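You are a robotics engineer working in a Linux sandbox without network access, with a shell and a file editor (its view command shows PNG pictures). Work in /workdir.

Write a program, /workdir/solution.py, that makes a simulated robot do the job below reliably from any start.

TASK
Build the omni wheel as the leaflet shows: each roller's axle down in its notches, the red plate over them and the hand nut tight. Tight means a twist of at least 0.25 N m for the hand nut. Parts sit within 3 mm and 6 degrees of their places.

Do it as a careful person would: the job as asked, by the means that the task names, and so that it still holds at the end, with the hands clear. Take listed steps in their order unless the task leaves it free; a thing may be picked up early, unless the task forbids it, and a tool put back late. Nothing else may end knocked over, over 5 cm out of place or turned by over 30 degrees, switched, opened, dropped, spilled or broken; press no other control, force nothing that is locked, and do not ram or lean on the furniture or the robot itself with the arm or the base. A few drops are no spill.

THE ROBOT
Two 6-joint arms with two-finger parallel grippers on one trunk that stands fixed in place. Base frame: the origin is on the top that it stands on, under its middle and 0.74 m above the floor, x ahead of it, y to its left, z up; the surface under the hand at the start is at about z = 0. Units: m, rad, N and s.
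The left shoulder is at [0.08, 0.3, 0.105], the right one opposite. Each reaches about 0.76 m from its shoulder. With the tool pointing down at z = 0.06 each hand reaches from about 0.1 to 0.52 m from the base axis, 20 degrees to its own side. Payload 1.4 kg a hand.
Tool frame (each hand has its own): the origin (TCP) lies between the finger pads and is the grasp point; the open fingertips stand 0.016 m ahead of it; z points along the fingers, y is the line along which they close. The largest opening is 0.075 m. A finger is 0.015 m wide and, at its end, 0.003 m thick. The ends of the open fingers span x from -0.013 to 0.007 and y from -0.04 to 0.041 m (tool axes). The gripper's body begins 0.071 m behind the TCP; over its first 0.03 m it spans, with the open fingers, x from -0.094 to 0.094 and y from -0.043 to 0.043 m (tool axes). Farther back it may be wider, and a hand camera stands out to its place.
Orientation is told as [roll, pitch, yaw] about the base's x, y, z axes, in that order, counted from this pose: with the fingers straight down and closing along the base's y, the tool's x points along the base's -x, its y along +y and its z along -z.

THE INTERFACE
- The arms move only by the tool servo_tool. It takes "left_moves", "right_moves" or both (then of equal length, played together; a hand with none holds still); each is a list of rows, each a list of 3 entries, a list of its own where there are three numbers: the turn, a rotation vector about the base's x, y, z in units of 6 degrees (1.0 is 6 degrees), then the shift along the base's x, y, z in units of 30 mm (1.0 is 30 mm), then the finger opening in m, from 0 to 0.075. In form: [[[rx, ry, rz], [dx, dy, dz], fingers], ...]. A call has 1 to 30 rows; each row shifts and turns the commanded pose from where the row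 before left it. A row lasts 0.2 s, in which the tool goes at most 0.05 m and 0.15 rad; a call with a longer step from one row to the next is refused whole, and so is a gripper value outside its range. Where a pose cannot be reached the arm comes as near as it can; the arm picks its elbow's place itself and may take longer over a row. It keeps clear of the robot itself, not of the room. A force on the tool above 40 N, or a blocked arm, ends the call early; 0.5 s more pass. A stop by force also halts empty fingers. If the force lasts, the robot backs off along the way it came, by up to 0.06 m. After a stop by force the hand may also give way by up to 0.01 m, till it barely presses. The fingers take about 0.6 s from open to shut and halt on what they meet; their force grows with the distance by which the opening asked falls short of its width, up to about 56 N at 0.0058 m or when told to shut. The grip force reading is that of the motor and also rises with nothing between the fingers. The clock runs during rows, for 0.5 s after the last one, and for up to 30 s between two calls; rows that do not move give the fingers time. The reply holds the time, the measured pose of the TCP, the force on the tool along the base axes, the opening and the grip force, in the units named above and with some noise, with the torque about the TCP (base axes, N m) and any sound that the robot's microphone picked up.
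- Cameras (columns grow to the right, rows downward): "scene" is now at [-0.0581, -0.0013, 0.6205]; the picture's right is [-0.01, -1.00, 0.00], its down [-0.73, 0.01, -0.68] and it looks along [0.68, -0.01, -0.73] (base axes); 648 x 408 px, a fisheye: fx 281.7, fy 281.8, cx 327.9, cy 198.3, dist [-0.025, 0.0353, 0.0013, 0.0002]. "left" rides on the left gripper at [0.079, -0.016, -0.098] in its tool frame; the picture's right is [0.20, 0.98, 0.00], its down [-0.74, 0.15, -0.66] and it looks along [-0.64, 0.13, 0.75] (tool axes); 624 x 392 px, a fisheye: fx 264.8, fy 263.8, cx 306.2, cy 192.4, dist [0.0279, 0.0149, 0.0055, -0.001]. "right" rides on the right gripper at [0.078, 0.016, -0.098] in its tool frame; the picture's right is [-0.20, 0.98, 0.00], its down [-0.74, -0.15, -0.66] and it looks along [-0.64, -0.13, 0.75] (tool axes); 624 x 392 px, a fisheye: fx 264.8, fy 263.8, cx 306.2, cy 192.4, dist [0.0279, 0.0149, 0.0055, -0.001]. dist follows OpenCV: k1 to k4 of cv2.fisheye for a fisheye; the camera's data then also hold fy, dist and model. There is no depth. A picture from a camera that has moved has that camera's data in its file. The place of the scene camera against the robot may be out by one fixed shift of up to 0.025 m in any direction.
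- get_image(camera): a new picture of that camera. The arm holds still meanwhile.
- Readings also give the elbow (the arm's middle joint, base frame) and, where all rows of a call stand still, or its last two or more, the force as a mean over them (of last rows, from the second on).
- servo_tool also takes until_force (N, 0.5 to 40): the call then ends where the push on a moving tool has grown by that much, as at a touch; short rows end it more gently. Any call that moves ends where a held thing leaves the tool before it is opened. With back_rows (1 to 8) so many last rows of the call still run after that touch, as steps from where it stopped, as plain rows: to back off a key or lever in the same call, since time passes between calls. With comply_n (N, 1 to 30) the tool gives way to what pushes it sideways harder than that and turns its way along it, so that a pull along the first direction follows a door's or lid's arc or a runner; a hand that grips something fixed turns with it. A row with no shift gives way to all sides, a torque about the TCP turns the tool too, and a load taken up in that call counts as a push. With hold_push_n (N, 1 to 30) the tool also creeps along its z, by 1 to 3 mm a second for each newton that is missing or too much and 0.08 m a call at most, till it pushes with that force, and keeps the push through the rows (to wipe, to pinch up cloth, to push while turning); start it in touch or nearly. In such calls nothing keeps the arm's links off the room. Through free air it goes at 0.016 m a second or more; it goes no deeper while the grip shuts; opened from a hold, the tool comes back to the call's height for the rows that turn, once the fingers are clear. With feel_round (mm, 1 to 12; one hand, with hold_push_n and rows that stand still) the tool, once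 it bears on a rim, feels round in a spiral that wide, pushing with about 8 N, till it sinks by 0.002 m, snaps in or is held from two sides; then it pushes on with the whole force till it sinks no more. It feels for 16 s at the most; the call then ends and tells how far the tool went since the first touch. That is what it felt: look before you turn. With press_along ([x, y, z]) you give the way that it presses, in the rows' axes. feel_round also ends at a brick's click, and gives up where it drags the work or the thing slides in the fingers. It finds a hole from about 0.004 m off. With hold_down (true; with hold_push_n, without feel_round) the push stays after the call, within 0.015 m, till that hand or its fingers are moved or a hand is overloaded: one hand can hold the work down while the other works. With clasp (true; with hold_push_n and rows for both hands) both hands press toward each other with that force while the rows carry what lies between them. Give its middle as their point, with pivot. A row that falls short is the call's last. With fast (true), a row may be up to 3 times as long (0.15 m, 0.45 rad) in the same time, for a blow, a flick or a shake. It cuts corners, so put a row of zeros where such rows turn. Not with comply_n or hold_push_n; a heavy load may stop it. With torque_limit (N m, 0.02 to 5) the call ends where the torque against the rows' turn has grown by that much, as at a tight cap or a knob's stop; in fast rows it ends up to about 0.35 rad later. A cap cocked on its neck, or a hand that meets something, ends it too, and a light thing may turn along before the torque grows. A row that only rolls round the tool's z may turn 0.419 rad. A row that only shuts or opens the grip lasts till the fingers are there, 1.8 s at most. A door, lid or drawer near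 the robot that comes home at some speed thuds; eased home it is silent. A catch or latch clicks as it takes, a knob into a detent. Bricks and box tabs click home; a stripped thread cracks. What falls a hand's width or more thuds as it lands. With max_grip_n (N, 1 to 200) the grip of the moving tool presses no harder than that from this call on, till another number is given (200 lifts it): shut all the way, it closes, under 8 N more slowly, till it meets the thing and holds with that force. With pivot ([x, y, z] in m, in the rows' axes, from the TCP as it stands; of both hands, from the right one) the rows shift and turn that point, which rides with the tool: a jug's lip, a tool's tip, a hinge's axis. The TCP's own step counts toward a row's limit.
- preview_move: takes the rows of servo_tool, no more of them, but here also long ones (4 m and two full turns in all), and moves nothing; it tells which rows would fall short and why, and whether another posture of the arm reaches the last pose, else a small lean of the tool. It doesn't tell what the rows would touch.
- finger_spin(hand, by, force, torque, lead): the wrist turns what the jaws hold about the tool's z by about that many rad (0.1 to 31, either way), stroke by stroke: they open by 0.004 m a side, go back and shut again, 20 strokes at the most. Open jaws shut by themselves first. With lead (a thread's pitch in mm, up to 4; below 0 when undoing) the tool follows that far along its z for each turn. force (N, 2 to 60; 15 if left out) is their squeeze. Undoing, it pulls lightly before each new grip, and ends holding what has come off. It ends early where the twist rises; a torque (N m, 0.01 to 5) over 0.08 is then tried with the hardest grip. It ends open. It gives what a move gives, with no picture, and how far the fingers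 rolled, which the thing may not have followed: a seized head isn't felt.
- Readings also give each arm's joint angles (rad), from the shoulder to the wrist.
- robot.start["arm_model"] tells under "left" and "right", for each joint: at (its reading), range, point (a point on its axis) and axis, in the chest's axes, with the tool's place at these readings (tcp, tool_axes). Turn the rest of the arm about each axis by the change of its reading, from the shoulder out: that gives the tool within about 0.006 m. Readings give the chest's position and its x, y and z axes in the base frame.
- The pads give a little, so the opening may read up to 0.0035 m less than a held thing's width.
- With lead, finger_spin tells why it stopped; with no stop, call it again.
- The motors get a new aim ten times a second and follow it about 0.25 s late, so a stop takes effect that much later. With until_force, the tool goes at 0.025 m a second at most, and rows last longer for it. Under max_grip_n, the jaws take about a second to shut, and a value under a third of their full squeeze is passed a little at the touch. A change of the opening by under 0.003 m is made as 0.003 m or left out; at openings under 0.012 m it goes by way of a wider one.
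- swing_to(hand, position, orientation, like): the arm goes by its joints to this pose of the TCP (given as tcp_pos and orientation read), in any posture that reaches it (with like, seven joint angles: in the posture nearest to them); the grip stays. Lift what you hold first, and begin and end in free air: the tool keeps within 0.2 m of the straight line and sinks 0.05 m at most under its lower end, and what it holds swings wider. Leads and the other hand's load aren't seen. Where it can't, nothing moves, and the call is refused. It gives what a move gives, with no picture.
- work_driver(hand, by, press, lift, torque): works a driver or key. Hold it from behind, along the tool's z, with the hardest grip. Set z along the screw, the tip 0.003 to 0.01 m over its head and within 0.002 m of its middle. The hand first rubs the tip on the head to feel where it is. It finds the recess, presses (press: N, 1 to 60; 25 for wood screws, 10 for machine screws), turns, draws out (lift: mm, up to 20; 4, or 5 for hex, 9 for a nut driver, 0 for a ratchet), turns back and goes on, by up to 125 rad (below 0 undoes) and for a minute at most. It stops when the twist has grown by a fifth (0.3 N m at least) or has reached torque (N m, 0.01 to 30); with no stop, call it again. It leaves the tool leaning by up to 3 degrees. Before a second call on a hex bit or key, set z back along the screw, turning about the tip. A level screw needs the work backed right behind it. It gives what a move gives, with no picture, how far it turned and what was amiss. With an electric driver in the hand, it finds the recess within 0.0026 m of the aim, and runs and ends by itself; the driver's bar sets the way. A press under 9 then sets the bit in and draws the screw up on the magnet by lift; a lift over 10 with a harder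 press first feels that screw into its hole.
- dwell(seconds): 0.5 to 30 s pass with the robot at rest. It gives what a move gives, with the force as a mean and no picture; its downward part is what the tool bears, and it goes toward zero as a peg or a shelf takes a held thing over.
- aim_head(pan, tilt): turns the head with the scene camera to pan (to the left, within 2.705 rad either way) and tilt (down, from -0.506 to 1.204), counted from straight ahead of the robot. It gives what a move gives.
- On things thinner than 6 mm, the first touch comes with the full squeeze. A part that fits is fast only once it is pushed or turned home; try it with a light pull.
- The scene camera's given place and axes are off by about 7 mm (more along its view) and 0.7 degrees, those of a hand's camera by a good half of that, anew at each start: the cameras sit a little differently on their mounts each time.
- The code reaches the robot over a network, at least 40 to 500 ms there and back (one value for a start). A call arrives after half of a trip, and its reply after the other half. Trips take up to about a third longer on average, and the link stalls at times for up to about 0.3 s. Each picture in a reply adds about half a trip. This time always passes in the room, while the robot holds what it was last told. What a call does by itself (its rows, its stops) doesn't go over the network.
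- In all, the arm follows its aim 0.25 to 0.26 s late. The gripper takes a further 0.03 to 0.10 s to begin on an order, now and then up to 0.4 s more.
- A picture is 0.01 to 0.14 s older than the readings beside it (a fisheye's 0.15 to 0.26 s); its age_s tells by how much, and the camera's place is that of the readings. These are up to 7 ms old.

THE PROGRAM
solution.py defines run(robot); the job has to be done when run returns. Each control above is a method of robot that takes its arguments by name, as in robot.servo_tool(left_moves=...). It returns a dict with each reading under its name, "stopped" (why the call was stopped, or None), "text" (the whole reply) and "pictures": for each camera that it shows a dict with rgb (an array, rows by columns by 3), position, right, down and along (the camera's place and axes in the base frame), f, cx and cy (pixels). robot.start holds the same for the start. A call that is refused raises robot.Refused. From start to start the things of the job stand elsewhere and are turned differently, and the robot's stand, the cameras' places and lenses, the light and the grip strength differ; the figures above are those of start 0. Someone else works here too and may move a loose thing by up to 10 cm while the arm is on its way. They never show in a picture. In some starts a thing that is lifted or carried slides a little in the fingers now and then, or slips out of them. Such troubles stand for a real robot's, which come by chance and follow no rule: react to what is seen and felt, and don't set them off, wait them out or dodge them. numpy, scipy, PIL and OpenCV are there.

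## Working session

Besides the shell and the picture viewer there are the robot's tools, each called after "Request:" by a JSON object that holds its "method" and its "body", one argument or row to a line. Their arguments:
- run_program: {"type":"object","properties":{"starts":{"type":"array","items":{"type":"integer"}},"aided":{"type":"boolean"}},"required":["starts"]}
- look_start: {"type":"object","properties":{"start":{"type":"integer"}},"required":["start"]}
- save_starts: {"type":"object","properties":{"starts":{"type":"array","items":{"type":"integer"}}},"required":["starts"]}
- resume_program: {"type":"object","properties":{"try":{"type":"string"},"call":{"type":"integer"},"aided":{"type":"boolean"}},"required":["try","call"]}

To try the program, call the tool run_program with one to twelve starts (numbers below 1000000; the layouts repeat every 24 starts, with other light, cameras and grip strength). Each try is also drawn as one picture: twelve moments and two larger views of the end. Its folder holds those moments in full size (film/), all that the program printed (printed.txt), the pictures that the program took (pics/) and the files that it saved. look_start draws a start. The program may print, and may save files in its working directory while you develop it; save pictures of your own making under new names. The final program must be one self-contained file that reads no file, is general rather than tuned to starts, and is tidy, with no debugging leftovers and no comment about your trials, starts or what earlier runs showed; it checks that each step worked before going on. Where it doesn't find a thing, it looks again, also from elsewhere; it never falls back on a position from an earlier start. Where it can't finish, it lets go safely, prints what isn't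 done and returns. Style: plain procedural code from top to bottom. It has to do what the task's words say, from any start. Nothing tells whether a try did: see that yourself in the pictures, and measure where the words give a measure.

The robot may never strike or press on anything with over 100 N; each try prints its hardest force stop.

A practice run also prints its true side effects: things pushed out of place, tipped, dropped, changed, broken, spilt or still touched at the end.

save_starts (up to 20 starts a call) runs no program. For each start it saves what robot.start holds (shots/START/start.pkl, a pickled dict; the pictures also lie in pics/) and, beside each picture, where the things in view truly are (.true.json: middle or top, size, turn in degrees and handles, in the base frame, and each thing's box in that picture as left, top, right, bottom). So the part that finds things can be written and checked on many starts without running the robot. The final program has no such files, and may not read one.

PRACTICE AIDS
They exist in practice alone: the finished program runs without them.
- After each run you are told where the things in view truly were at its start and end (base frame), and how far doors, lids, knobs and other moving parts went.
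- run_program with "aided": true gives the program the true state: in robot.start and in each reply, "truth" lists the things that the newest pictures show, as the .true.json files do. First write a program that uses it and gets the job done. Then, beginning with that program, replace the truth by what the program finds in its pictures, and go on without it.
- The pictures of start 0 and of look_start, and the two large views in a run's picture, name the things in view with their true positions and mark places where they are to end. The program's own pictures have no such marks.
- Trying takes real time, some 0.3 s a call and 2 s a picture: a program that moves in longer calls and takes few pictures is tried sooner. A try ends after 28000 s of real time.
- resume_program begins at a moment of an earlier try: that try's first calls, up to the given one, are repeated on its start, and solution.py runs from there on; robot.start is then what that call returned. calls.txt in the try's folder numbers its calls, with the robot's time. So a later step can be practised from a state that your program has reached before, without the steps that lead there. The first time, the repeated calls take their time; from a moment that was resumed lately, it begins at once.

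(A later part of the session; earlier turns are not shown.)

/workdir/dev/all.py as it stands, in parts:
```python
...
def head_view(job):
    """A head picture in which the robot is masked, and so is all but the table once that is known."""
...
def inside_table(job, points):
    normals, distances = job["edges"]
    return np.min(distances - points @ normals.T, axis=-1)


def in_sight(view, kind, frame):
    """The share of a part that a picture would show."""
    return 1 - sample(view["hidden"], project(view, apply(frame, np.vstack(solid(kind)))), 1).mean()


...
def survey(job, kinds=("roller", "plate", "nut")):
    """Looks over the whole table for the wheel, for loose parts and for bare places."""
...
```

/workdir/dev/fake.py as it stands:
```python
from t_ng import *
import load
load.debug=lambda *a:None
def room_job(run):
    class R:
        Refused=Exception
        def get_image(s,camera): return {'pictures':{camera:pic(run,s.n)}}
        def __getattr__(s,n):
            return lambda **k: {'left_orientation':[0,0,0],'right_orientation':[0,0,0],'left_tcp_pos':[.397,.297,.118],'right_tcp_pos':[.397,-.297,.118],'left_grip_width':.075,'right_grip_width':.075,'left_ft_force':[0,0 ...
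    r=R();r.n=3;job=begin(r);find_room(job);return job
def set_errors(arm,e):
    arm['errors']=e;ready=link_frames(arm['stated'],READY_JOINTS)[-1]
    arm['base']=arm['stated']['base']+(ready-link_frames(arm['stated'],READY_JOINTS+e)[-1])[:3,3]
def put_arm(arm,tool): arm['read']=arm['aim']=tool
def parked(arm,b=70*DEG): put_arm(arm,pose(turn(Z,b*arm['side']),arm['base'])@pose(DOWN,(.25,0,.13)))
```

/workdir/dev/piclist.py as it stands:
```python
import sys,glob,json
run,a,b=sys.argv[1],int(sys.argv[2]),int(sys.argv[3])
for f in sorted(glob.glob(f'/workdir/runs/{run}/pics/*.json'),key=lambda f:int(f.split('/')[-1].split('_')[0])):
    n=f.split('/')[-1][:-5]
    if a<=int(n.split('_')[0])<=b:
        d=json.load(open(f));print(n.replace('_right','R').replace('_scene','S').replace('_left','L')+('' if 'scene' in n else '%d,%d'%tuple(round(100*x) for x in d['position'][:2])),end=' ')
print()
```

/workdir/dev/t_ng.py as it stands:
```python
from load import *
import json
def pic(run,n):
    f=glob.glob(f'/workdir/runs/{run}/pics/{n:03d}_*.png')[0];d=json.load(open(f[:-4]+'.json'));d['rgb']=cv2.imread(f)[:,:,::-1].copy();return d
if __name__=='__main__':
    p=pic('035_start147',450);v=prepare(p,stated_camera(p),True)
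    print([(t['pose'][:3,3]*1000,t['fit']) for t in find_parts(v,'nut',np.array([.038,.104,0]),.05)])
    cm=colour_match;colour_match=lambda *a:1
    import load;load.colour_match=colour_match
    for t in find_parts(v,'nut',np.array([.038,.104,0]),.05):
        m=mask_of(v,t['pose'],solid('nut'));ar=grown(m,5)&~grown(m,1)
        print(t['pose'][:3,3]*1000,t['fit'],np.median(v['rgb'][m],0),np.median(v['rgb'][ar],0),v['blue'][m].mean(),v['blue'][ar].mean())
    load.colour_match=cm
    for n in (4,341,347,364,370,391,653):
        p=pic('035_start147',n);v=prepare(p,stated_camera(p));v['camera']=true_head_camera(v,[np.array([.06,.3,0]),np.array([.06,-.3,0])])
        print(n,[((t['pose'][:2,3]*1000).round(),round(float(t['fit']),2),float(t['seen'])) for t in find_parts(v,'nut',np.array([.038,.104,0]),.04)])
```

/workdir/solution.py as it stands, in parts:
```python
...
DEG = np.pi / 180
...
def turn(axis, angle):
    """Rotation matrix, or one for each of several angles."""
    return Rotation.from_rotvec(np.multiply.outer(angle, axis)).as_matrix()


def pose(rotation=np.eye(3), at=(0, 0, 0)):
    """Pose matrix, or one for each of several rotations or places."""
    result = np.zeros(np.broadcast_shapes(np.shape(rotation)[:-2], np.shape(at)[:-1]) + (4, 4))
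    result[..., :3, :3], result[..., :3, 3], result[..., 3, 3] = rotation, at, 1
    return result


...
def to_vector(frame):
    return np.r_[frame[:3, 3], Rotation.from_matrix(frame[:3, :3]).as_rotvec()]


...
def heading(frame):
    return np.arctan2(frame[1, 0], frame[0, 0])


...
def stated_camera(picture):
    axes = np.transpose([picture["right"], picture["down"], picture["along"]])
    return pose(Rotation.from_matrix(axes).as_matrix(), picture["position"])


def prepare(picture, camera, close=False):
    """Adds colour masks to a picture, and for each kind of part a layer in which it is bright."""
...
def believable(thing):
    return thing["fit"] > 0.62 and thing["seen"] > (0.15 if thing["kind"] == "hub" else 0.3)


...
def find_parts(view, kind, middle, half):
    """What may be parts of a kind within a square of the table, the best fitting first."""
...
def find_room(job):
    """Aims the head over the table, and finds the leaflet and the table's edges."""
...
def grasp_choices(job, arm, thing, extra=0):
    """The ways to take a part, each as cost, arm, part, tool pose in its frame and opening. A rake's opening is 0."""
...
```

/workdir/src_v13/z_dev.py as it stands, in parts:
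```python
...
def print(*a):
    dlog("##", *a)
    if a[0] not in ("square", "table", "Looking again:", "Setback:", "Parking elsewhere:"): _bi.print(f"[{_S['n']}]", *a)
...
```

Request:
{"method": "run_program", "body": {
  "starts": [251,252,253,254,255,256,257,258,259,260,261,263]
}}

```text
start 251: the program ran to its end; ended at 965 s after 456 calls; force stops 0; side effects: none; picture: runs/055_start251/film.png
truly, at the start (base frame, m): omni wheel hub middle [0.325, -0.243, 0.026], turned -56.0 degrees; rubber roller middle [0.092, 0.089, 0.012], turned 169.0 degrees; rubber roller middle [0.292, -0.057, 0.012], turned 2.0 degrees; rubber roller middle [0.226, 0.101, 0.012], turned 82.0 degrees; rubber roller middle [0.271, -0.122, 0.012], turned -26.0 degrees; rubber roller middle [0.213, -0.278, 0.012], turned 140.0 degrees; rubber roller middle [0.379, -0.354, 0.012], turned -155.0 degrees; rubber roller middle [0.419, -0.235, 0.012], turned -103.0 degrees; clamp plate middle [0.687, -0.568, 0.009], turned 24.0 degrees; hand nut middle [0.237, 0.002, 0.009], turned 114.0 degrees; roller rack middle [0.491, -0.316, 0.004], turned -49.0 degrees; leaflet middle [0.505, -0.03, 0.133], turned -50.0 degrees; roller rack middle [0.169, -0.093, 0.004], turned -45.0 degrees
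truly, at the end (base frame, m): omni wheel hub middle [0.338, -0.253, 0.026], turned -180.0 degrees; rubber roller middle [0.338, -0.312, 0.014], turned 0.0 degrees; rubber roller middle [0.396, -0.254, 0.014], turned -90.0 degrees; rubber roller middle [0.297, -0.212, 0.014], turned -135.0 degrees; rubber roller middle [0.379, -0.295, 0.014], turned -135.0 degrees; rubber roller middle [0.339, -0.196, 0.014], turned 180.0 degrees; rubber roller middle [0.281, -0.254, 0.014], turned 90.0 degrees; rubber roller middle [0.297, -0.295, 0.014], turned 135.0 degrees; rubber roller middle [0.379, -0.213, 0.014], turned 135.0 degrees; clamp plate middle [0.338, -0.253, 0.026], turned -90.0 degrees; hand nut middle [0.338, -0.253, 0.044], turned -24.0 degrees; roller rack middle [0.491, -0.316, 0.004], turned -49.0 degrees; roller rack middle [0.169, -0.093, 0.004], turned -45.0 degrees; leaflet middle [0.505, -0.03, 0.133], turned -50.0 degrees
The wheel is built; the nut took 0.58 N m.

start 252: the program ran to its end; ended at 4568 s after 1713 calls; force stops 0; side effects: none; picture: runs/055_start252/film.png
truly, at the start (base frame, m): omni wheel hub middle [0.27, -0.339, 0.026], turned 52.0 degrees; rubber roller middle [0.211, 0.021, 0.012], turned 95.0 degrees; rubber roller middle [0.149, -0.24, 0.012], turned -97.0 degrees; rubber roller middle [0.447, -0.224, 0.012], turned -172.0 degrees; rubber roller middle [0.36, -0.185, 0.012], turned -141.0 degrees; rubber roller middle [0.305, -0.215, 0.012], turned 46.0 degrees; rubber roller middle [0.594, -0.282, 0.012], turned 8.0 degrees; rubber roller middle [0.493, -0.506, 0.012], turned -174.0 degrees; rubber roller middle [0.48, -0.405, 0.017], turned 178.0 degrees; clamp plate middle [0.61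, -0.584, 0.009], turned 32.0 degrees; hand nut middle [0.092, 0.048, 0.009], turned -106.0 degrees; leaflet middle [0.496, 0.004, 0.133], turned -56.0 degrees; roller rack middle [0.473, -0.397, 0.004], turned -45.0 degrees; roller rack middle [0.169, -0.093, 0.004], turned -45.0 degrees
truly, at the end (base frame, m): omni wheel hub middle [0.27, -0.339, 0.026], turned 51.0 degrees; rubber roller middle [0.315, -0.376, 0.014], turned 51.0 degrees; rubber roller middle [0.149, -0.24, 0.012], turned -97.0 degrees; rubber roller middle [0.234, -0.385, 0.014], turned 141.0 degrees; rubber roller middle [0.307, -0.294, 0.014], turned 141.0 degrees; rubber roller middle [0.276, -0.398, 0.014], turned 6.0 degrees; rubber roller middle [0.264, -0.282, 0.014], turned 6.0 degrees; rubber roller middle [0.224, -0.303, 0.014], turned -129.0 degrees; rubber roller middle [0.328, -0.333, 0.014], turned 96.0 degrees; clamp plate middle [0.61, -0.584, 0.009], turned 32.0 degrees; hand nut middle [0.092, 0.048, 0.009], turned -106.0 degrees; roller rack middle [0.473, -0.397, 0.004], turned -45.0 degrees; roller rack middle [0.169, -0.093, 0.004], turned -45.0 degrees; leaflet middle [0.496, 0.004, 0.133], turned -56.0 degrees
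Setback: no loose roller is to be found within reach
Setback: no loose roller is to be found within reach
Setback: no loose roller is to be found within reach
Setback: no loose roller is to be found within reach
Setback: no loose roller is to be found within reach
Setback: no loose roller is to be found within reach
Setback: no loose roller is to be found within reach
Setback: no loose roller is to be found within reach
Setback: no loose roller is to be found within reach
Setback: no loose roller is to be found within reach
Setback: no loose roller is to be found within reach
Setback: no loose roller is to be found within reach
Setback: no loose roller is to be found within reach
Setback: no loose roller is to be found within reach
Setback: no loose roller is to be found within reach
Setback: no loose roller is to be found within reach
Setback: no loose roller is to be found within reach
Setback: no loose roller is to be found within reach
Setback: no loose roller is to be found within reach
Setback: no loose roller is to be found within reach
Setback: no loose roller is to be found within reach
Setback: no loose roller is to be found within reach
Setback: no loose roller is to be found within reach
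Setback: no loose roller is to be found within reach
Setback: no loose roller is to be found within reach
Setback: no loose roller is to be found within reach
Setback: the roller is not where it was last seen
Setback: no loose roller is to be found within reach
Setback: no loose roller is to be found within reach
Setback: the roller is not where it was last seen
Not done: 7 of 8 rollers are seated, the plate is not on and the hand nut is not tight.

start 253: the program ran to its end; ended at 1434 s after 618 calls; force stops 0; side effects: none; picture: runs/055_start253/film.png
truly, at the start (base frame, m): omni wheel hub middle [0.188, -0.052, 0.026], turned 31.0 degrees; rubber roller middle [0.438, 0.279, 0.012], turned -174.0 degrees; rubber roller middle [0.35, 0.048, 0.012], turned -6.0 degrees; rubber roller middle [0.27, 0.434, 0.012], turned 167.0 degrees; rubber roller middle [0.056, 0.09, 0.012], turned 126.0 degrees; rubber roller middle [0.228, -0.32, 0.012], turned 120.0 degrees; rubber roller middle [0.365, -0.122, 0.012], turned 91.0 degrees; rubber roller middle [0.331, -0.059, 0.012], turned 130.0 degrees; rubber roller middle [0.395, -0.286, 0.012], turned 105.0 degrees; clamp plate middle [0.364, -0.422, 0.009], turned 73.0 degrees; hand nut middle [0.445, 0.408, 0.009], turned 129.0 degrees; roller rack middle [0.342, 0.18, 0.004], turned -111.0 degrees; roller rack middle [0.254, -0.215, 0.004], turned -90.0 degrees; leaflet middle [0.567, -0.005, 0.133], turned -83.0 degrees
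truly, at the end (base frame, m): omni wheel hub middle [0.203, -0.03, 0.026], turned -160.0 degrees; rubber roller middle [0.257, -0.01, 0.014], turned 110.0 degrees; rubber roller middle [0.148, -0.05, 0.014], turned -70.0 degrees; rubber roller middle [0.223, -0.085, 0.014], turned -160.0 degrees; rubber roller middle [0.255, -0.054, 0.014], turned -115.0 degrees; rubber roller middle [0.151, -0.005, 0.014], turned 64.0 degrees; rubber roller middle [0.183, 0.025, 0.014], turned -161.0 degrees; rubber roller middle [0.179, -0.083, 0.014], turned -25.0 degrees; rubber roller middle [0.227, 0.023, 0.014], turned -25.0 degrees; clamp plate middle [0.203, -0.03, 0.026], turned 20.0 degrees; hand nut middle [0.203, -0.03, 0.044], turned -85.0 degrees; roller rack middle [0.254, -0.215, 0.004], turned -90.0 degrees; leaflet middle [0.567, -0.005, 0.133], turned -83.0 degrees; roller rack middle [0.342, 0.18, 0.004], turned -111.0 degrees
Setback: the roller doesn't go down into its notches
Setback: the right arm fell short by 30 mm
The wheel is built; the nut took 0.50 N m.

start 254: the program ran to its end; ended at 927 s after 445 calls; force stops 0; side effects: none; picture: runs/055_start254/film.png
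truly, at the start (base frame, m): omni wheel hub middle [0.314, -0.2, 0.026], turned 140.0 degrees; rubber roller middle [0.22, 0.143, 0.012], turned -160.0 degrees; rubber roller middle [0.42, -0.042, 0.012], turned 180.0 degrees; rubber roller middle [0.359, -0.06, 0.012], turned -46.0 degrees; rubber roller middle [0.264, -0.094, 0.012], turned -81.0 degrees; rubber roller middle [0.412, -0.146, 0.012], turned 31.0 degrees; rubber roller middle [0.545, -0.242, 0.012], turned 149.0 degrees; rubber roller middle [0.184, -0.299, 0.012], turned -178.0 degrees; rubber roller middle [0.634, -0.3, 0.012], turned -58.0 degrees; clamp plate middle [0.573, -0.468, 0.009], turned 30.0 degrees; hand nut middle [0.178, -0.162, 0.009], turned 4.0 degrees; roller rack middle [0.473, -0.326, 0.004], turned -45.0 degrees; leaflet middle [0.559, 0.055, 0.133], turned -44.0 degrees; roller rack middle [0.169, -0.022, 0.004], turned -45.0 degrees
truly, at the end (base frame, m): omni wheel hub middle [0.324, -0.208, 0.026], turned -43.0 degrees; rubber roller middle [0.364, -0.165, 0.014], turned -44.0 degrees; rubber roller middle [0.326, -0.266, 0.014], turned 2.0 degrees; rubber roller middle [0.266, -0.211, 0.014], turned 92.0 degrees; rubber roller middle [0.366, -0.248, 0.014], turned 47.0 degrees; rubber roller middle [0.321, -0.15, 0.014], turned -178.0 degrees; rubber roller middle [0.285, -0.251, 0.014], turned -43.0 degrees; rubber roller middle [0.382, -0.206, 0.014], turned -88.0 degrees; rubber roller middle [0.281, -0.169, 0.014], turned -133.0 degrees; clamp plate middle [0.324, -0.208, 0.026], turned -133.0 degrees; hand nut middle [0.324, -0.208, 0.044], turned -76.0 degrees; roller rack middle [0.473, -0.326, 0.004], turned -45.0 degrees; roller rack middle [0.169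, -0.022, 0.004], turned -45.0 degrees; leaflet middle [0.559, 0.055, 0.133], turned -44.0 degrees
The wheel is built; the nut took 0.42 N m.

start 255: the program ran to its end; ended at 975 s after 470 calls; force stops 0; side effects: none; picture: runs/055_start255/film.png
truly, at the start (base frame, m): omni wheel hub middle [0.39, -0.188, 0.026], turned -17.0 degrees; rubber roller middle [0.297, 0.063, 0.012], turned -20.0 degrees; rubber roller middle [0.043, 0.073, 0.012], turned -9.0 degrees; rubber roller middle [0.126, 0.058, 0.012], turned -103.0 degrees; rubber roller middle [0.076, -0.097, 0.012], turned 128.0 degrees; rubber roller middle [0.222, -0.122, 0.012], turned 154.0 degrees; rubber roller middle [0.586, -0.248, 0.012], turned -12.0 degrees; rubber roller middle [0.413, -0.436, 0.012], turned 115.0 degrees; rubber roller middle [0.297, -0.32, 0.012], turned -123.0 degrees; clamp plate middle [0.691, -0.394, 0.009], turned -109.0 degrees; hand nut middle [0.308, -0.02, 0.009], turned 106.0 degrees; roller rack middle [0.473, -0.326, 0.004], turned -45.0 degrees; leaflet middle [0.6, -0.019, 0.133], turned -51.0 degrees; roller rack middle [0.169, -0.022, 0.004], turned -45.0 degrees
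truly, at the end (base frame, m): omni wheel hub middle [0.394, -0.2, 0.026], turned 134.0 degrees; rubber roller middle [0.335, -0.199, 0.014], turned 89.0 degrees; rubber roller middle [0.353, -0.158, 0.014], turned 43.0 degrees; rubber roller middle [0.392, -0.258, 0.014], turned -1.0 degrees; rubber roller middle [0.434, -0.241, 0.014], turned -136.0 degrees; rubber roller middle [0.352, -0.24, 0.014], turned -46.0 degrees; rubber roller middle [0.395, -0.141, 0.014], turned 179.0 degrees; rubber roller middle [0.435, -0.159, 0.014], turned -46.0 degrees; rubber roller middle [0.452, -0.2, 0.014], turned 88.0 degrees; clamp plate middle [0.394, -0.2, 0.026], turned 44.0 degrees; hand nut middle [0.394, -0.2, 0.044], turned 14.0 degrees; roller rack middle [0.473, -0.326, 0.004], turned -45.0 degrees; roller rack middle [0.169, -0.022, 0.004], turned -45.0 degrees; leaflet middle [0.6, -0.019, 0.133], turned -51.0 degrees
Setback: the roller is not where it was last seen
The wheel is built; the nut took 0.41 N m.

start 256: the program ran to its end; ended at 1027 s after 489 calls; force stops 0; side effects: none; picture: runs/055_start256/film.png
truly, at the start (base frame, m): omni wheel hub middle [0.356, -0.1, 0.026], turned 139.0 degrees; rubber roller middle [0.32, -0.223, 0.012], turned -112.0 degrees; rubber roller middle [0.255, -0.167, 0.012], turned 117.0 degrees; rubber roller middle [0.072, 0.071, 0.012], turned 23.0 degrees; rubber roller middle [0.457, -0.197, 0.012], turned 134.0 degrees; rubber roller middle [0.357, -0.438, 0.012], turned 168.0 degrees; rubber roller middle [0.458, -0.466, 0.012], turned -108.0 degrees; rubber roller middle [0.265, -0.369, 0.012], turned 18.0 degrees; rubber roller middle [0.519, -0.502, 0.012], turned 141.0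 degrees; clamp plate middle [0.631, -0.432, 0.009], turned 71.0 degrees; hand nut middle [0.277, 0.079, 0.009], turned 141.0 degrees; leaflet middle [0.559, -0.03, 0.133], turned -45.0 degrees; roller rack middle [0.169, -0.022, 0.004], turned -45.0 degrees; roller rack middle [0.473, -0.326, 0.004], turned -45.0 degrees
truly, at the end (base frame, m): omni wheel hub middle [0.361, -0.1, 0.026], turned -52.0 degrees; rubber roller middle [0.418, -0.107, 0.014], turned 83.0 degrees; rubber roller middle [0.405, -0.064, 0.014], turned -52.0 degrees; rubber roller middle [0.303, -0.093, 0.014], turned 83.0 degrees; rubber roller middle [0.324, -0.054, 0.014], turned 38.0 degrees; rubber roller middle [0.315, -0.136, 0.014], turned -52.0 degrees; rubber roller middle [0.396, -0.146, 0.014], turned -142.0 degrees; rubber roller middle [0.367, -0.042, 0.014], turned 173.0 degrees; rubber roller middle [0.353, -0.158, 0.014], turned -7.0 degrees; clamp plate middle [0.361, -0.1, 0.026], turned -52.0 degrees; hand nut middle [0.361, -0.1, 0.044], turned -62.0 degrees; roller rack middle [0.473, -0.326, 0.004], turned -45.0 degrees; roller rack middle [0.169, -0.022, 0.004], turned -45.0 degrees; leaflet middle [0.559, -0.03, 0.133], turned -45.0 degrees
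Setback: the roller is not where it was last seen
Setback: the roller doesn't go down into its notches
The wheel is built; the nut took 0.52 N m.

start 257: the program ran to its end; ended at 918 s after 461 calls; force stops 0; side effects: none; picture: runs/055_start257/film.png
truly, at the start (base frame, m): omni wheel hub middle [0.315, -0.218, 0.026], turned -135.0 degrees; rubber roller middle [0.303, 0.021, 0.012], turned 145.0 degrees; rubber roller middle [0.345, -0.075, 0.012], turned -8.0 degrees; rubber roller middle [0.332, -0.355, 0.012], turned -142.0 degrees; rubber roller middle [0.406, -0.304, 0.012], turned -81.0 degrees; rubber roller middle [0.471, -0.243, 0.012], turned -130.0 degrees; rubber roller middle [0.564, -0.567, 0.012], turned -91.0 degrees; rubber roller middle [0.665, -0.632, 0.012], turned 57.0 degrees; rubber roller middle [0.679, -0.448, 0.012], turned -165.0 degrees; clamp plate middle [0.419, -0.601, 0.009], turned 67.0 degrees; hand nut middle [0.217, -0.31, 0.009], turned 91.0 degrees; leaflet middle [0.579, -0.092, 0.133], turned -49.0 degrees; roller rack middle [0.473, -0.397, 0.004], turned -45.0 degrees; roller rack middle [0.169, -0.093, 0.004], turned -45.0 degrees
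truly, at the end (base frame, m): omni wheel hub middle [0.33, -0.217, 0.026], turned 108.0 degrees; rubber roller middle [0.382, -0.244, 0.014], turned 62.0 degrees; rubber roller middle [0.279, -0.191, 0.014], turned -118.0 degrees; rubber roller middle [0.275, -0.235, 0.014], turned 108.0 degrees; rubber roller middle [0.348, -0.273, 0.014], turned -162.0 degrees; rubber roller middle [0.386, -0.2, 0.014], turned 107.0 degrees; rubber roller middle [0.304, -0.269, 0.014], turned 153.0 degrees; rubber roller middle [0.313, -0.162, 0.014], turned -162.0 degrees; rubber roller middle [0.357, -0.166, 0.014], turned 153.0 degrees; clamp plate middle [0.33, -0.217, 0.026], turned 18.0 degrees; hand nut middle [0.33, -0.217, 0.044], turned -10.0 degrees; roller rack middle [0.473, -0.397, 0.004], turned -45.0 degrees; roller rack middle [0.169, -0.093, 0.004], turned -45.0 degrees; leaflet middle [0.579, -0.092, 0.133], turned -49.0 degrees
The wheel is built; the nut took 0.47 N m.

start 258: the program ran to its end; ended at 992 s after 462 calls; force stops 0; side effects: none; picture: runs/055_start258/film.png
truly, at the start (base frame, m): omni wheel hub middle [0.332, -0.197, 0.026], turned -46.0 degrees; rubber roller middle [0.089, 0.041, 0.012], turned 172.0 degrees; rubber roller middle [0.368, -0.085, 0.012], turned -149.0 degrees; rubber roller middle [0.201, 0.152, 0.012], turned -39.0 degrees; rubber roller middle [0.402, -0.273, 0.012], turned -38.0 degrees; rubber roller middle [0.224, -0.244, 0.012], turned 87.0 degrees; rubber roller middle [0.625, -0.319, 0.012], turned -117.0 degrees; rubber roller middle [0.253, -0.32, 0.012], turned -122.0 degrees; rubber roller middle [0.326, -0.425, 0.012], turned -130.0 degrees; clamp plate middle [0.726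, -0.392, 0.009], turned 39.0 degrees; hand nut middle [0.281, 0.054, 0.009], turned 50.0 degrees; roller rack middle [0.473, -0.326, 0.004], turned -45.0 degrees; leaflet middle [0.615, -0.03, 0.133], turned -56.0 degrees; roller rack middle [0.169, -0.022, 0.004], turned -45.0 degrees
truly, at the end (base frame, m): omni wheel hub middle [0.337, -0.196, 0.026], turned -148.0 degrees; rubber roller middle [0.305, -0.148, 0.014], turned 32.0 degrees; rubber roller middle [0.324, -0.253, 0.014], turned -13.0 degrees; rubber roller middle [0.368, -0.246, 0.014], turned -148.0 degrees; rubber roller middle [0.279, -0.184, 0.014], turned -103.0 degrees; rubber roller middle [0.349, -0.14, 0.014], turned -13.0 degrees; rubber roller middle [0.393, -0.21, 0.014], turned -103.0 degrees; rubber roller middle [0.386, -0.165, 0.014], turned 122.0 degrees; rubber roller middle [0.287, -0.228, 0.014], turned 122.0 degrees; clamp plate middle [0.336, -0.196, 0.026], turned 33.0 degrees; hand nut middle [0.337, -0.196, 0.044], turned -54.0 degrees; roller rack middle [0.473, -0.326, 0.004], turned -45.0 degrees; roller rack middle [0.169, -0.022, 0.004], turned -45.0 degrees
The wheel is built; the nut took 0.46 N m.

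start 259: the program ran to its end; ended at 918 s after 428 calls; force stops 0; side effects: none; picture: runs/055_start259/film.png
truly, at the start (base frame, m): omni wheel hub middle [0.36, -0.114, 0.026], turned -126.0 degrees; rubber roller middle [0.232, 0.069, 0.012], turned -18.0 degrees; rubber roller middle [0.189, 0.176, 0.012], turned 22.0 degrees; rubber roller middle [0.326, 0.119, 0.012], turned -115.0 degrees; rubber roller middle [0.393, -0.286, 0.012], turned 107.0 degrees; rubber roller middle [0.462, -0.19, 0.012], turned 20.0 degrees; rubber roller middle [0.289, -0.207, 0.012], turned -179.0 degrees; rubber roller middle [0.445, -0.504, 0.012], turned -149.0 degrees; rubber roller middle [0.339, -0.36, 0.012], turned -159.0 degrees; clamp plate middle [0.681, -0.467, 0.009], turned 8.0 degrees; hand nut middle [0.275, 0.045, 0.009], turned 102.0 degrees; roller rack middle [0.508, -0.361, 0.004], turned -45.0 degrees; roller rack middle [0.157, -0.081, 0.004], turned -19.0 degrees; leaflet middle [0.649, -0.043, 0.133], turned -43.0 degrees
truly, at the end (base frame, m): omni wheel hub middle [0.355, -0.116, 0.026], turned 141.0 degrees; rubber roller middle [0.391, -0.071, 0.014], turned 141.0 degrees; rubber roller middle [0.4, -0.152, 0.014], turned -129.0 degrees; rubber roller middle [0.412, -0.11, 0.014], turned 96.0 degrees; rubber roller middle [0.361, -0.174, 0.014], turned 6.0 degrees; rubber roller middle [0.297, -0.122, 0.014], turned -84.0 degrees; rubber roller middle [0.309, -0.08, 0.014], turned 51.0 degrees; rubber roller middle [0.318, -0.161, 0.014], turned 141.0 degrees; rubber roller middle [0.348, -0.058, 0.014], turned -174.0 degrees; clamp plate middle [0.355, -0.116, 0.026], turned -39.0 degrees; hand nut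 middle [0.355, -0.116, 0.044], turned 147.0 degrees; roller rack middle [0.508, -0.361, 0.004], turned -45.0 degrees; roller rack middle [0.157, -0.081, 0.004], turned -19.0 degrees; leaflet middle [0.649, -0.043, 0.133], turned -43.0 degrees
The wheel is built; the nut took 0.48 N m.

start 260: the program ran to its end; ended at 898 s after 454 calls; force stops 0; side effects: none; picture: runs/055_start260/film.png
truly, at the start (base frame, m): omni wheel hub middle [0.432, -0.24, 0.026], turned 136.0 degrees; rubber roller middle [0.296, -0.092, 0.012], turned 165.0 degrees; rubber roller middle [0.275, -0.328, 0.012], turned 60.0 degrees; rubber roller middle [0.1, -0.113, 0.017], turned 68.0 degrees; rubber roller middle [0.1, 0.104, 0.012], turned -127.0 degrees; rubber roller middle [0.396, -0.406, 0.012], turned -58.0 degrees; rubber roller middle [0.311, -0.19, 0.012], turned -85.0 degrees; rubber roller middle [0.25, -0.253, 0.012], turned -25.0 degrees; rubber roller middle [0.572, -0.267, 0.012], turned -30.0 degrees; clamp plate middle [0.591, -0.605, 0.009], turned -160.0 degrees; hand nut middle [0.185, 0.01, 0.009], turned 15.0 degrees; roller rack middle [0.507, -0.369, 0.004], turned -46.0 degrees; leaflet middle [0.535, -0.064, 0.133], turned -48.0 degrees; roller rack middle [0.12, -0.127, 0.004], turned -14.0 degrees
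truly, at the end (base frame, m): omni wheel hub middle [0.415, -0.232, 0.026], turned 38.0 degrees; rubber roller middle [0.407, -0.289, 0.014], turned -7.0 degrees; rubber roller middle [0.46, -0.197, 0.014], turned -52.0 degrees; rubber roller middle [0.368, -0.268, 0.014], turned -52.0 degrees; rubber roller middle [0.472, -0.24, 0.014], turned 83.0 degrees; rubber roller middle [0.379, -0.186, 0.014], turned -143.0 degrees; rubber roller middle [0.422, -0.175, 0.014], turned 173.0 degrees; rubber roller middle [0.357, -0.225, 0.014], turned -97.0 degrees; rubber roller middle [0.449, -0.278, 0.014], turned -142.0 degrees; clamp plate middle [0.415, -0.232, 0.026], turned 128.0 degrees; hand nut middle [0.415, -0.232, 0.044], turned -124.0 degrees; roller rack middle [0.507, -0.369, 0.004], turned -46.0 degrees; roller rack middle [0.121, -0.127, 0.004], turned -14.0 degrees; leaflet middle [0.535, -0.064, 0.133], turned -48.0 degrees
Setback: the roller is not where it was last seen
The wheel is built; the nut took 0.44 N m.

start 261: the program ran to its end; ended at 910 s after 502 calls; force stops 0; side effects: none; picture: runs/055_start261/film.png
truly, at the start (base frame, m): omni wheel hub middle [0.272, -0.078, 0.026], turned 113.0 degrees; rubber roller middle [0.183, 0.246, 0.012], turned -50.0 degrees; rubber roller middle [0.254, 0.226, 0.012], turned 125.0 degrees; rubber roller middle [0.395, 0.154, 0.012], turned -140.0 degrees; rubber roller middle [0.135, 0.032, 0.012], turned 178.0 degrees; rubber roller middle [0.102, -0.111, 0.012], turned 84.0 degrees; rubber roller middle [0.258, -0.22, 0.012], turned 7.0 degrees; rubber roller middle [0.435, -0.323, 0.012], turned 144.0 degrees; rubber roller middle [0.047, -0.11, 0.012],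 turned 52.0 degrees; clamp plate middle [0.258, -0.548, 0.009], turned -108.0 degrees; hand nut middle [0.323, 0.265, 0.009], turned -149.0 degrees; roller rack middle [0.254, -0.315, 0.004], turned -90.0 degrees; roller rack middle [0.254, 0.115, 0.004], turned -90.0 degrees; leaflet middle [0.574, -0.014, 0.133], turned -103.0 degrees
truly, at the end (base frame, m): omni wheel hub middle [0.273, -0.078, 0.026], turned 24.0 degrees; rubber roller middle [0.298, -0.131, 0.014], turned -156.0 degrees; rubber roller middle [0.253, -0.133, 0.014], turned -21.0 degrees; rubber roller middle [0.294, -0.024, 0.014], turned 159.0 degrees; rubber roller middle [0.328, -0.099, 0.014], turned 69.0 degrees; rubber roller middle [0.25, -0.026, 0.014], turned 24.0 degrees; rubber roller middle [0.221, -0.102, 0.014], turned -66.0 degrees; rubber roller middle [0.219, -0.058, 0.014], turned 69.0 degrees; rubber roller middle [0.327, -0.055, 0.014], turned -66.0 degrees; clamp plate middle [0.273, -0.078, 0.026], turned -66.0 degrees; hand nut middle [0.273, -0.078, 0.044], turned -69.0 degrees; roller rack middle [0.254, -0.315, 0.004], turned -90.0 degrees; leaflet middle [0.574, -0.014, 0.133], turned -103.0 degrees; roller rack middle [0.254, 0.115, 0.004], turned -90.0 degrees
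The wheel is built; the nut took 0.46 N m.

start 263: the program ran to its end; ended at 847 s after 423 calls; force stops 0; side effects: none; picture: runs/055_start263/film.png
truly, at the start (base frame, m): omni wheel hub middle [0.28, -0.268, 0.026], turned 16.0 degrees; rubber roller middle [0.324, 0.167, 0.012], turned 79.0 degrees; rubber roller middle [0.018, 0.132, 0.012], turned 28.0 degrees; rubber roller middle [0.429, -0.133, 0.012], turned 172.0 degrees; rubber roller middle [0.087, -0.141, 0.012], turned -81.0 degrees; rubber roller middle [0.15, -0.179, 0.012], turned 124.0 degrees; rubber roller middle [0.531, -0.233, 0.012], turned 19.0 degrees; rubber roller middle [0.448, -0.518, 0.012], turned -174.0 degrees; rubber roller middle [0.553, -0.337, 0.012], turned 89.0 degrees; clamp plate middle [0.726, -0.452, 0.009], turned -62.0 degrees; hand nut middle [0.284, -0.052, 0.009], turned -102.0 degrees; roller rack middle [0.432, -0.39, 0.004], turned -28.0 degrees; leaflet middle [0.59, -0.059, 0.133], turned -37.0 degrees; roller rack middle [0.169, -0.022, 0.004], turned -45.0 degrees
truly, at the end (base frame, m): omni wheel hub middle [0.283, -0.28, 0.026], turned -58.0 degrees; rubber roller middle [0.297, -0.224, 0.014], turned -13.0 degrees; rubber roller middle [0.253, -0.231, 0.014], turned 32.0 degrees; rubber roller middle [0.34, -0.294, 0.014], turned 77.0 degrees; rubber roller middle [0.227, -0.267, 0.014], turned 77.0 degrees; rubber roller middle [0.314, -0.33, 0.014], turned 32.0 degrees; rubber roller middle [0.27, -0.337, 0.014], turned -13.0 degrees; rubber roller middle [0.234, -0.311, 0.014], turned 122.0 degrees; rubber roller middle [0.333, -0.25, 0.014], turned 122.0 degrees; clamp plate middle [0.283, -0.28, 0.026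], turned -148.0 degrees; hand nut middle [0.283, -0.28, 0.044], turned -39.0 degrees; roller rack middle [0.432, -0.39, 0.004], turned -28.0 degrees; leaflet middle [0.59, -0.059, 0.133], turned -37.0 degrees; roller rack middle [0.169, -0.022, 0.004], turned -45.0 degrees
The wheel is built; the nut took 0.44 N m.
```

View /workdir/runs/055_start252/film.png

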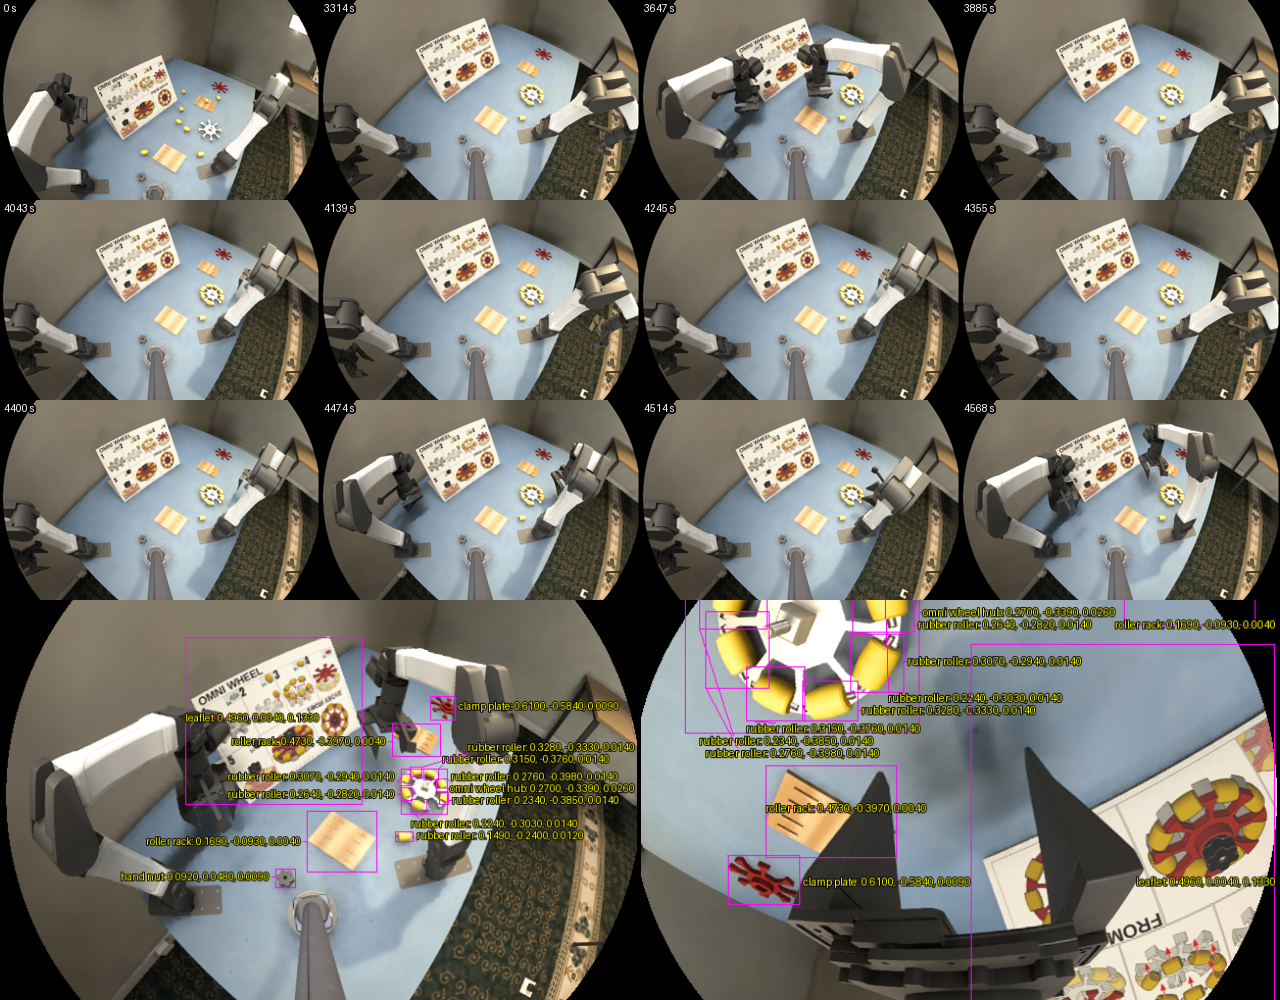

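```bash
cd /workdir && cmp solution.py sol_clean_054.py && cmp solution.py runs/055_start263/solution.py && echo "same file as last run"; cd dev && timeout 40 python - <<'E' 2>&1 | head -30
from fake import *
run='055_start252';job=room_job(run);L,R=job['arms'];parked(L);parked(R);job['builder']=R
S=sorted(int(f.split('/')[-1].split('_')[0]) for f in glob.glob(f'/workdir/runs/{run}/pics/*scene.png'))
for n in S[1:2]+S[11:17]:
    p=pic(run,n);v=prepare(p,stated_camera(p)@job['head error'])
    print(n,[((t['pose'][:2,3]*1000).round(),round(heading(t['pose'])/DEG),round(float(t['fit']),2),believable(t)) for t in find_parts(v,'roller',np.array([.149,-.24,0]),.04)])
job['wheel']={'kind':'hub','pose':pose(turn(Z,51*DEG),(.27,-.339,0)),'fit':1,'seen':1}
t={'kind':'roller','pose':pose(turn(Z,-97*DEG),(.149,-.24,.012)),'fit':1,'seen':1};job['things']=[t]
for arm in (L,R):
    c=sorted(grasp_choices(job,arm,t),key=lambda c:c[0]);print(arm['name'],len(c),sum(x[4]==0 for x in c),[round(x[0]) for x in c[:6]])
E
awk '{print $4}' ../runs/055_start252/calls.txt | sort | uniq -c
```

```text
same file as last run
table [29. 16. 11.  9.] [0.5 0.2 0.3 1. ] [0.7 0.7 0. ]
3 [(array([ 149., -241.]), 83, 0.87, np.True_)]
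192 [(array([ 226., -304.]), 46, 0.97, np.True_), (array([ 149., -241.]), 84, 0.86, np.True_)]
231 [(array([ 148., -241.]), 85, 0.62, np.False_)]
238 [(array([ 227., -304.]), 52, 0.99, np.True_), (array([ 150., -241.]), 83, 0.97, np.True_)]
244 [(array([ 227., -304.]), 50, 0.98, np.True_), (array([ 150., -241.]), 83, 0.94, np.True_)]
251 [(array([ 149., -241.]), 82, 0.85, np.True_)]
258 [(array([ 227., -304.]), 51, 0.99, np.True_), (array([ 149., -241.]), 82, 0.91, np.True_)]
left 311 128 [4, 5, 5, 5, 5, 5]
right 209 4 [2, 3, 3, 3, 4, 4]
      1 aim_head
      1 dwell
    935 get_image
      7 preview_move
    769 servo_tool
```

```bash
cd /workdir/dev && timeout 40 python - <<'E' 2>&1 | head -30
from fake import *
np.set_printoptions(precision=3)
P=np.array([.149,-.24,.012])
for run in ('055_start252','048_start228'):
    job=room_job(run);L,R=job['arms'];parked(L);parked(R,120*DEG);job['builder']=R
    print(run,'edges',job['edges'][1],'inside',round(float(inside_table(job,P)),3))
    S=sorted(int(f.split('/')[-1].split('_')[0]) for f in glob.glob(f'/workdir/runs/{run}/pics/*scene.png'))
    for n in ([3,238,244,258] if '252' in run else [3]):
        job['robot'].n=n;job['things']=[];v=head_view(job);survey(job)
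        print(n,'in sight',round(float(in_sight(v,'roller',pose(turn(Z,83*DEG),P))),2),'mapped',[round(float(t['fit']),2) for t in job['things'] if norm(t['pose'][:2,3]-P[:2])<.02])
E
grep -n "def find_table" -A32 ../src/b_vision.py
```

```text
table [29. 16. 11.  9.] [0.53 0.24 0.28 1.04] [0.7  0.71 0.  ]
055_start252 edges [0.527 0.245 0.276 1.04 ] inside 0.211
3 in sight 1.0 mapped [0.87]
238 in sight 1.0 mapped [0.97]
244 in sight 1.0 mapped [0.94]
258 in sight 1.0 mapped [0.91]
table [28. 14. 43. 10.] [0.53 0.25 0.28 1.08] [0.69 0.72 0.  ]
048_start228 edges [0.525 0.247 0.279 1.079] inside 0.21
3 in sight 1.0 mapped [1.0]
289:def find_table(view, leaflet):
290-    """The table's edges as outward normals and distances; the first is the one along the wall."""
291-    grid = table_grid((0.4, 0), 1.1, 5 * MM)
292-    pixels = project(view, grid)
293-    outward = -np.dstack(np.gradient(blurred(sample(view["table"], pixels), 2)))
294-    on_edge = (norm(outward, axis=-1) > 0.03) & ~grown(sample(view["hidden"], pixels, 1) > 0, 3)
295-    inside = grid[~grown(sample(view["blue"], pixels) < 0.5, 3)]
296-
297-    def edge(normal):
298-        steps = np.percentile(inside @ normal, 98) + np.arange(0, 0.4, 0.01)
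299-        votes = np.histogram(grid[on_edge] @ normal, steps, weights=outward[on_edge] @ normal[:2])[0]
300-        return votes.max(), steps[votes.argmax()] + 5 * MM
301-
302-    rectangles = [turn(Z, heading(leaflet) + (angle + np.arange(4) * 90) * DEG) @ X for angle in range(50, 131)]
303-    normals = max(rectangles, key=lambda rectangle: sum(edge(normal)[0] for normal in rectangle))
304-    support, distances = np.transpose([edge(normal) for normal in normals])
305-    print("table", np.round(support), np.round(distances, 2), np.round(normals[0], 2))  #DBG
306-    return normals, np.where(support > 8, distances, [normals[0] @ leaflet[:3, 3] + 0.25, 1.5, 1.5, 1.5])
307-
308-
```

```bash
cd /workdir/dev && timeout 50 python - <<'E' 2>&1 | cut -c1-260 | head -30
from fake import *
P=np.array([.149,-.24,.012]);run='055_start252'
job=room_job(run);L,R=job['arms'];parked(L);parked(R,120*DEG);job['builder']=R
S=sorted(int(f.split('/')[-1].split('_')[0]) for f in glob.glob(f'/workdir/runs/{run}/pics/*scene.png'))
for n in S[1:4]+S[11:18]:
    job['robot'].n=n;survey(job)
    ts=[t for t in job['things'] if t['kind']=='roller' and norm(t['pose'][:2,3]-P[:2])<.02]
    print(n,[(t['kind'],(t['pose'][:2,3]*1000).round().tolist(),round(float(t['fit']),2),bool(believable(t))) for t in job['things']+[job['wheel']] if norm(t['pose'][:2,3]-P[:2])<.17],[len(grasp_choices(job,a,t)) for t in ts for a in (L,R)],flush=True)
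E
python piclist.py 055_start252 186 260
```

```text
table [29. 16. 11.  9.] [0.5 0.2 0.3 1. ] [0.7 0.7 0. ]
3 [('roller', [307.0, -215.0], 1.0, True), ('roller', [149.0, -241.0], 0.87, True), ('hub', [269.0, -337.0], 0.86, True)] [280, 204]
4 [('roller', [150.0, -241.0], 1.0, True), ('roller', [307.0, -215.0], 0.99, True), ('hub', [269.0, -337.0], 0.86, True)] [282, 205]
9 [('roller', [307.0, -215.0], 0.99, True), ('roller', [149.0, -241.0], 0.97, True), ('hub', [269.0, -337.0], 0.86, True)] [287, 205]
192 [('roller', [149.0, -241.0], 0.86, True), ('hub', [269.0, -337.0], 0.86, True)] [281, 202]
231 [('roller', [148.0, -241.0], 0.63, True), ('hub', [269.0, -337.0], 0.86, True)] [272, 196]
238 [('roller', [150.0, -241.0], 0.97, True), ('hub', [269.0, -337.0], 0.86, True)] [293, 207]
244 [('roller', [150.0, -241.0], 0.94, True), ('hub', [269.0, -337.0], 0.86, True)] [296, 207]
251 [('roller', [149.0, -241.0], 0.85, True), ('hub', [269.0, -337.0], 0.86, True)] [278, 205]
258 [('roller', [149.0, -241.0], 0.91, True), ('hub', [269.0, -337.0], 0.86, True)] [291, 205]
264 [('roller', [149.0, -241.0], 0.86, True), ('hub', [269.0, -337.0], 0.86, True)] [280, 205]
186R16,-37 191R15,-38 192S 194R37,-22 196R37,-22 198R37,-22 203R36,-22 205R18,-33 207R18,-32 209R19,-32 211R19,-32 213R19,-32 216R18,-32 218R18,-32 220R18,-32 224R18,-32 226R23,-30 230R25,-31 231S 233L-1,46 234L-1,46 237R-1,-45 238S 240L1,47 241L1,47 243R18,-42 244S 247L14,21 250R20,-20 251S 254L6,42 257R11,-46 258S 
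```

```bash
cd /workdir/dev && timeout 45 python - <<'E' 2>&1 | cut -c1-260 | head -30
from fake import *
P=np.array([.149,-.24,.012]);run='055_start252'
job=room_job(run);L,R=job['arms'];job['builder']=R
def at(arm,n):
    s=arm['side'];p=pic(run,n);M=stated_camera(dict(p,position=[.079,-.016*s,-.098],right=[.2*s,.98,0],down=[-.74,.15*s,-.66],along=[-.64,.13*s,.75]))
    put_arm(arm,stated_camera(p)@inv(M))
at(L,6);at(R,8);load.command=lambda *a,**k:None
job['robot'].n=3;find_room(job);print('inside',round(float(inside_table(job,P)),3),to_vector(job['leaflet'])*[1000,1000,1000,57,57,57])
for n,l,r in [(4,6,8),(238,234,237),(244,241,243),(251,247,250),(258,254,257)]:
    at(L,l);at(R,r);job['robot'].n=n;v=head_view(job);survey(job)
    ts=[t for t in job['things'] if t['kind']=='roller' and norm(t['pose'][:2,3]-P[:2])<.02]
    print(n,round(float(in_sight(v,'roller',pose(turn(Z,83*DEG),P))),2),[(t['kind'],(t['pose'][:2,3]*1000).round().tolist(),round(float(t['fit']),2)) for t in job['things'] if norm(t['pose'][:2,3]-P[:2])<.12],[len(grasp_choices(job,a,t)) for t in ts for a in (L,R)],flush=True)
E
cmp ../solution.py ../sol_clean_054.py && echo final-ok
```

```text
table [29. 16. 11.  9.] [0.5 0.2 0.3 1. ] [0.7 0.7 0. ]
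table [37. 15. 14. 42.] [0.5 0.2 0.1 1. ] [0.7 0.7 0. ]
inside -0.019 [415.5 -49.8   0.    0.    0.  -55.5]
4 0.2 [] []
238 0.2 [] []
244 0.2 [] []
251 0.2 [] []
258 0.2 [] []
final-ok
```

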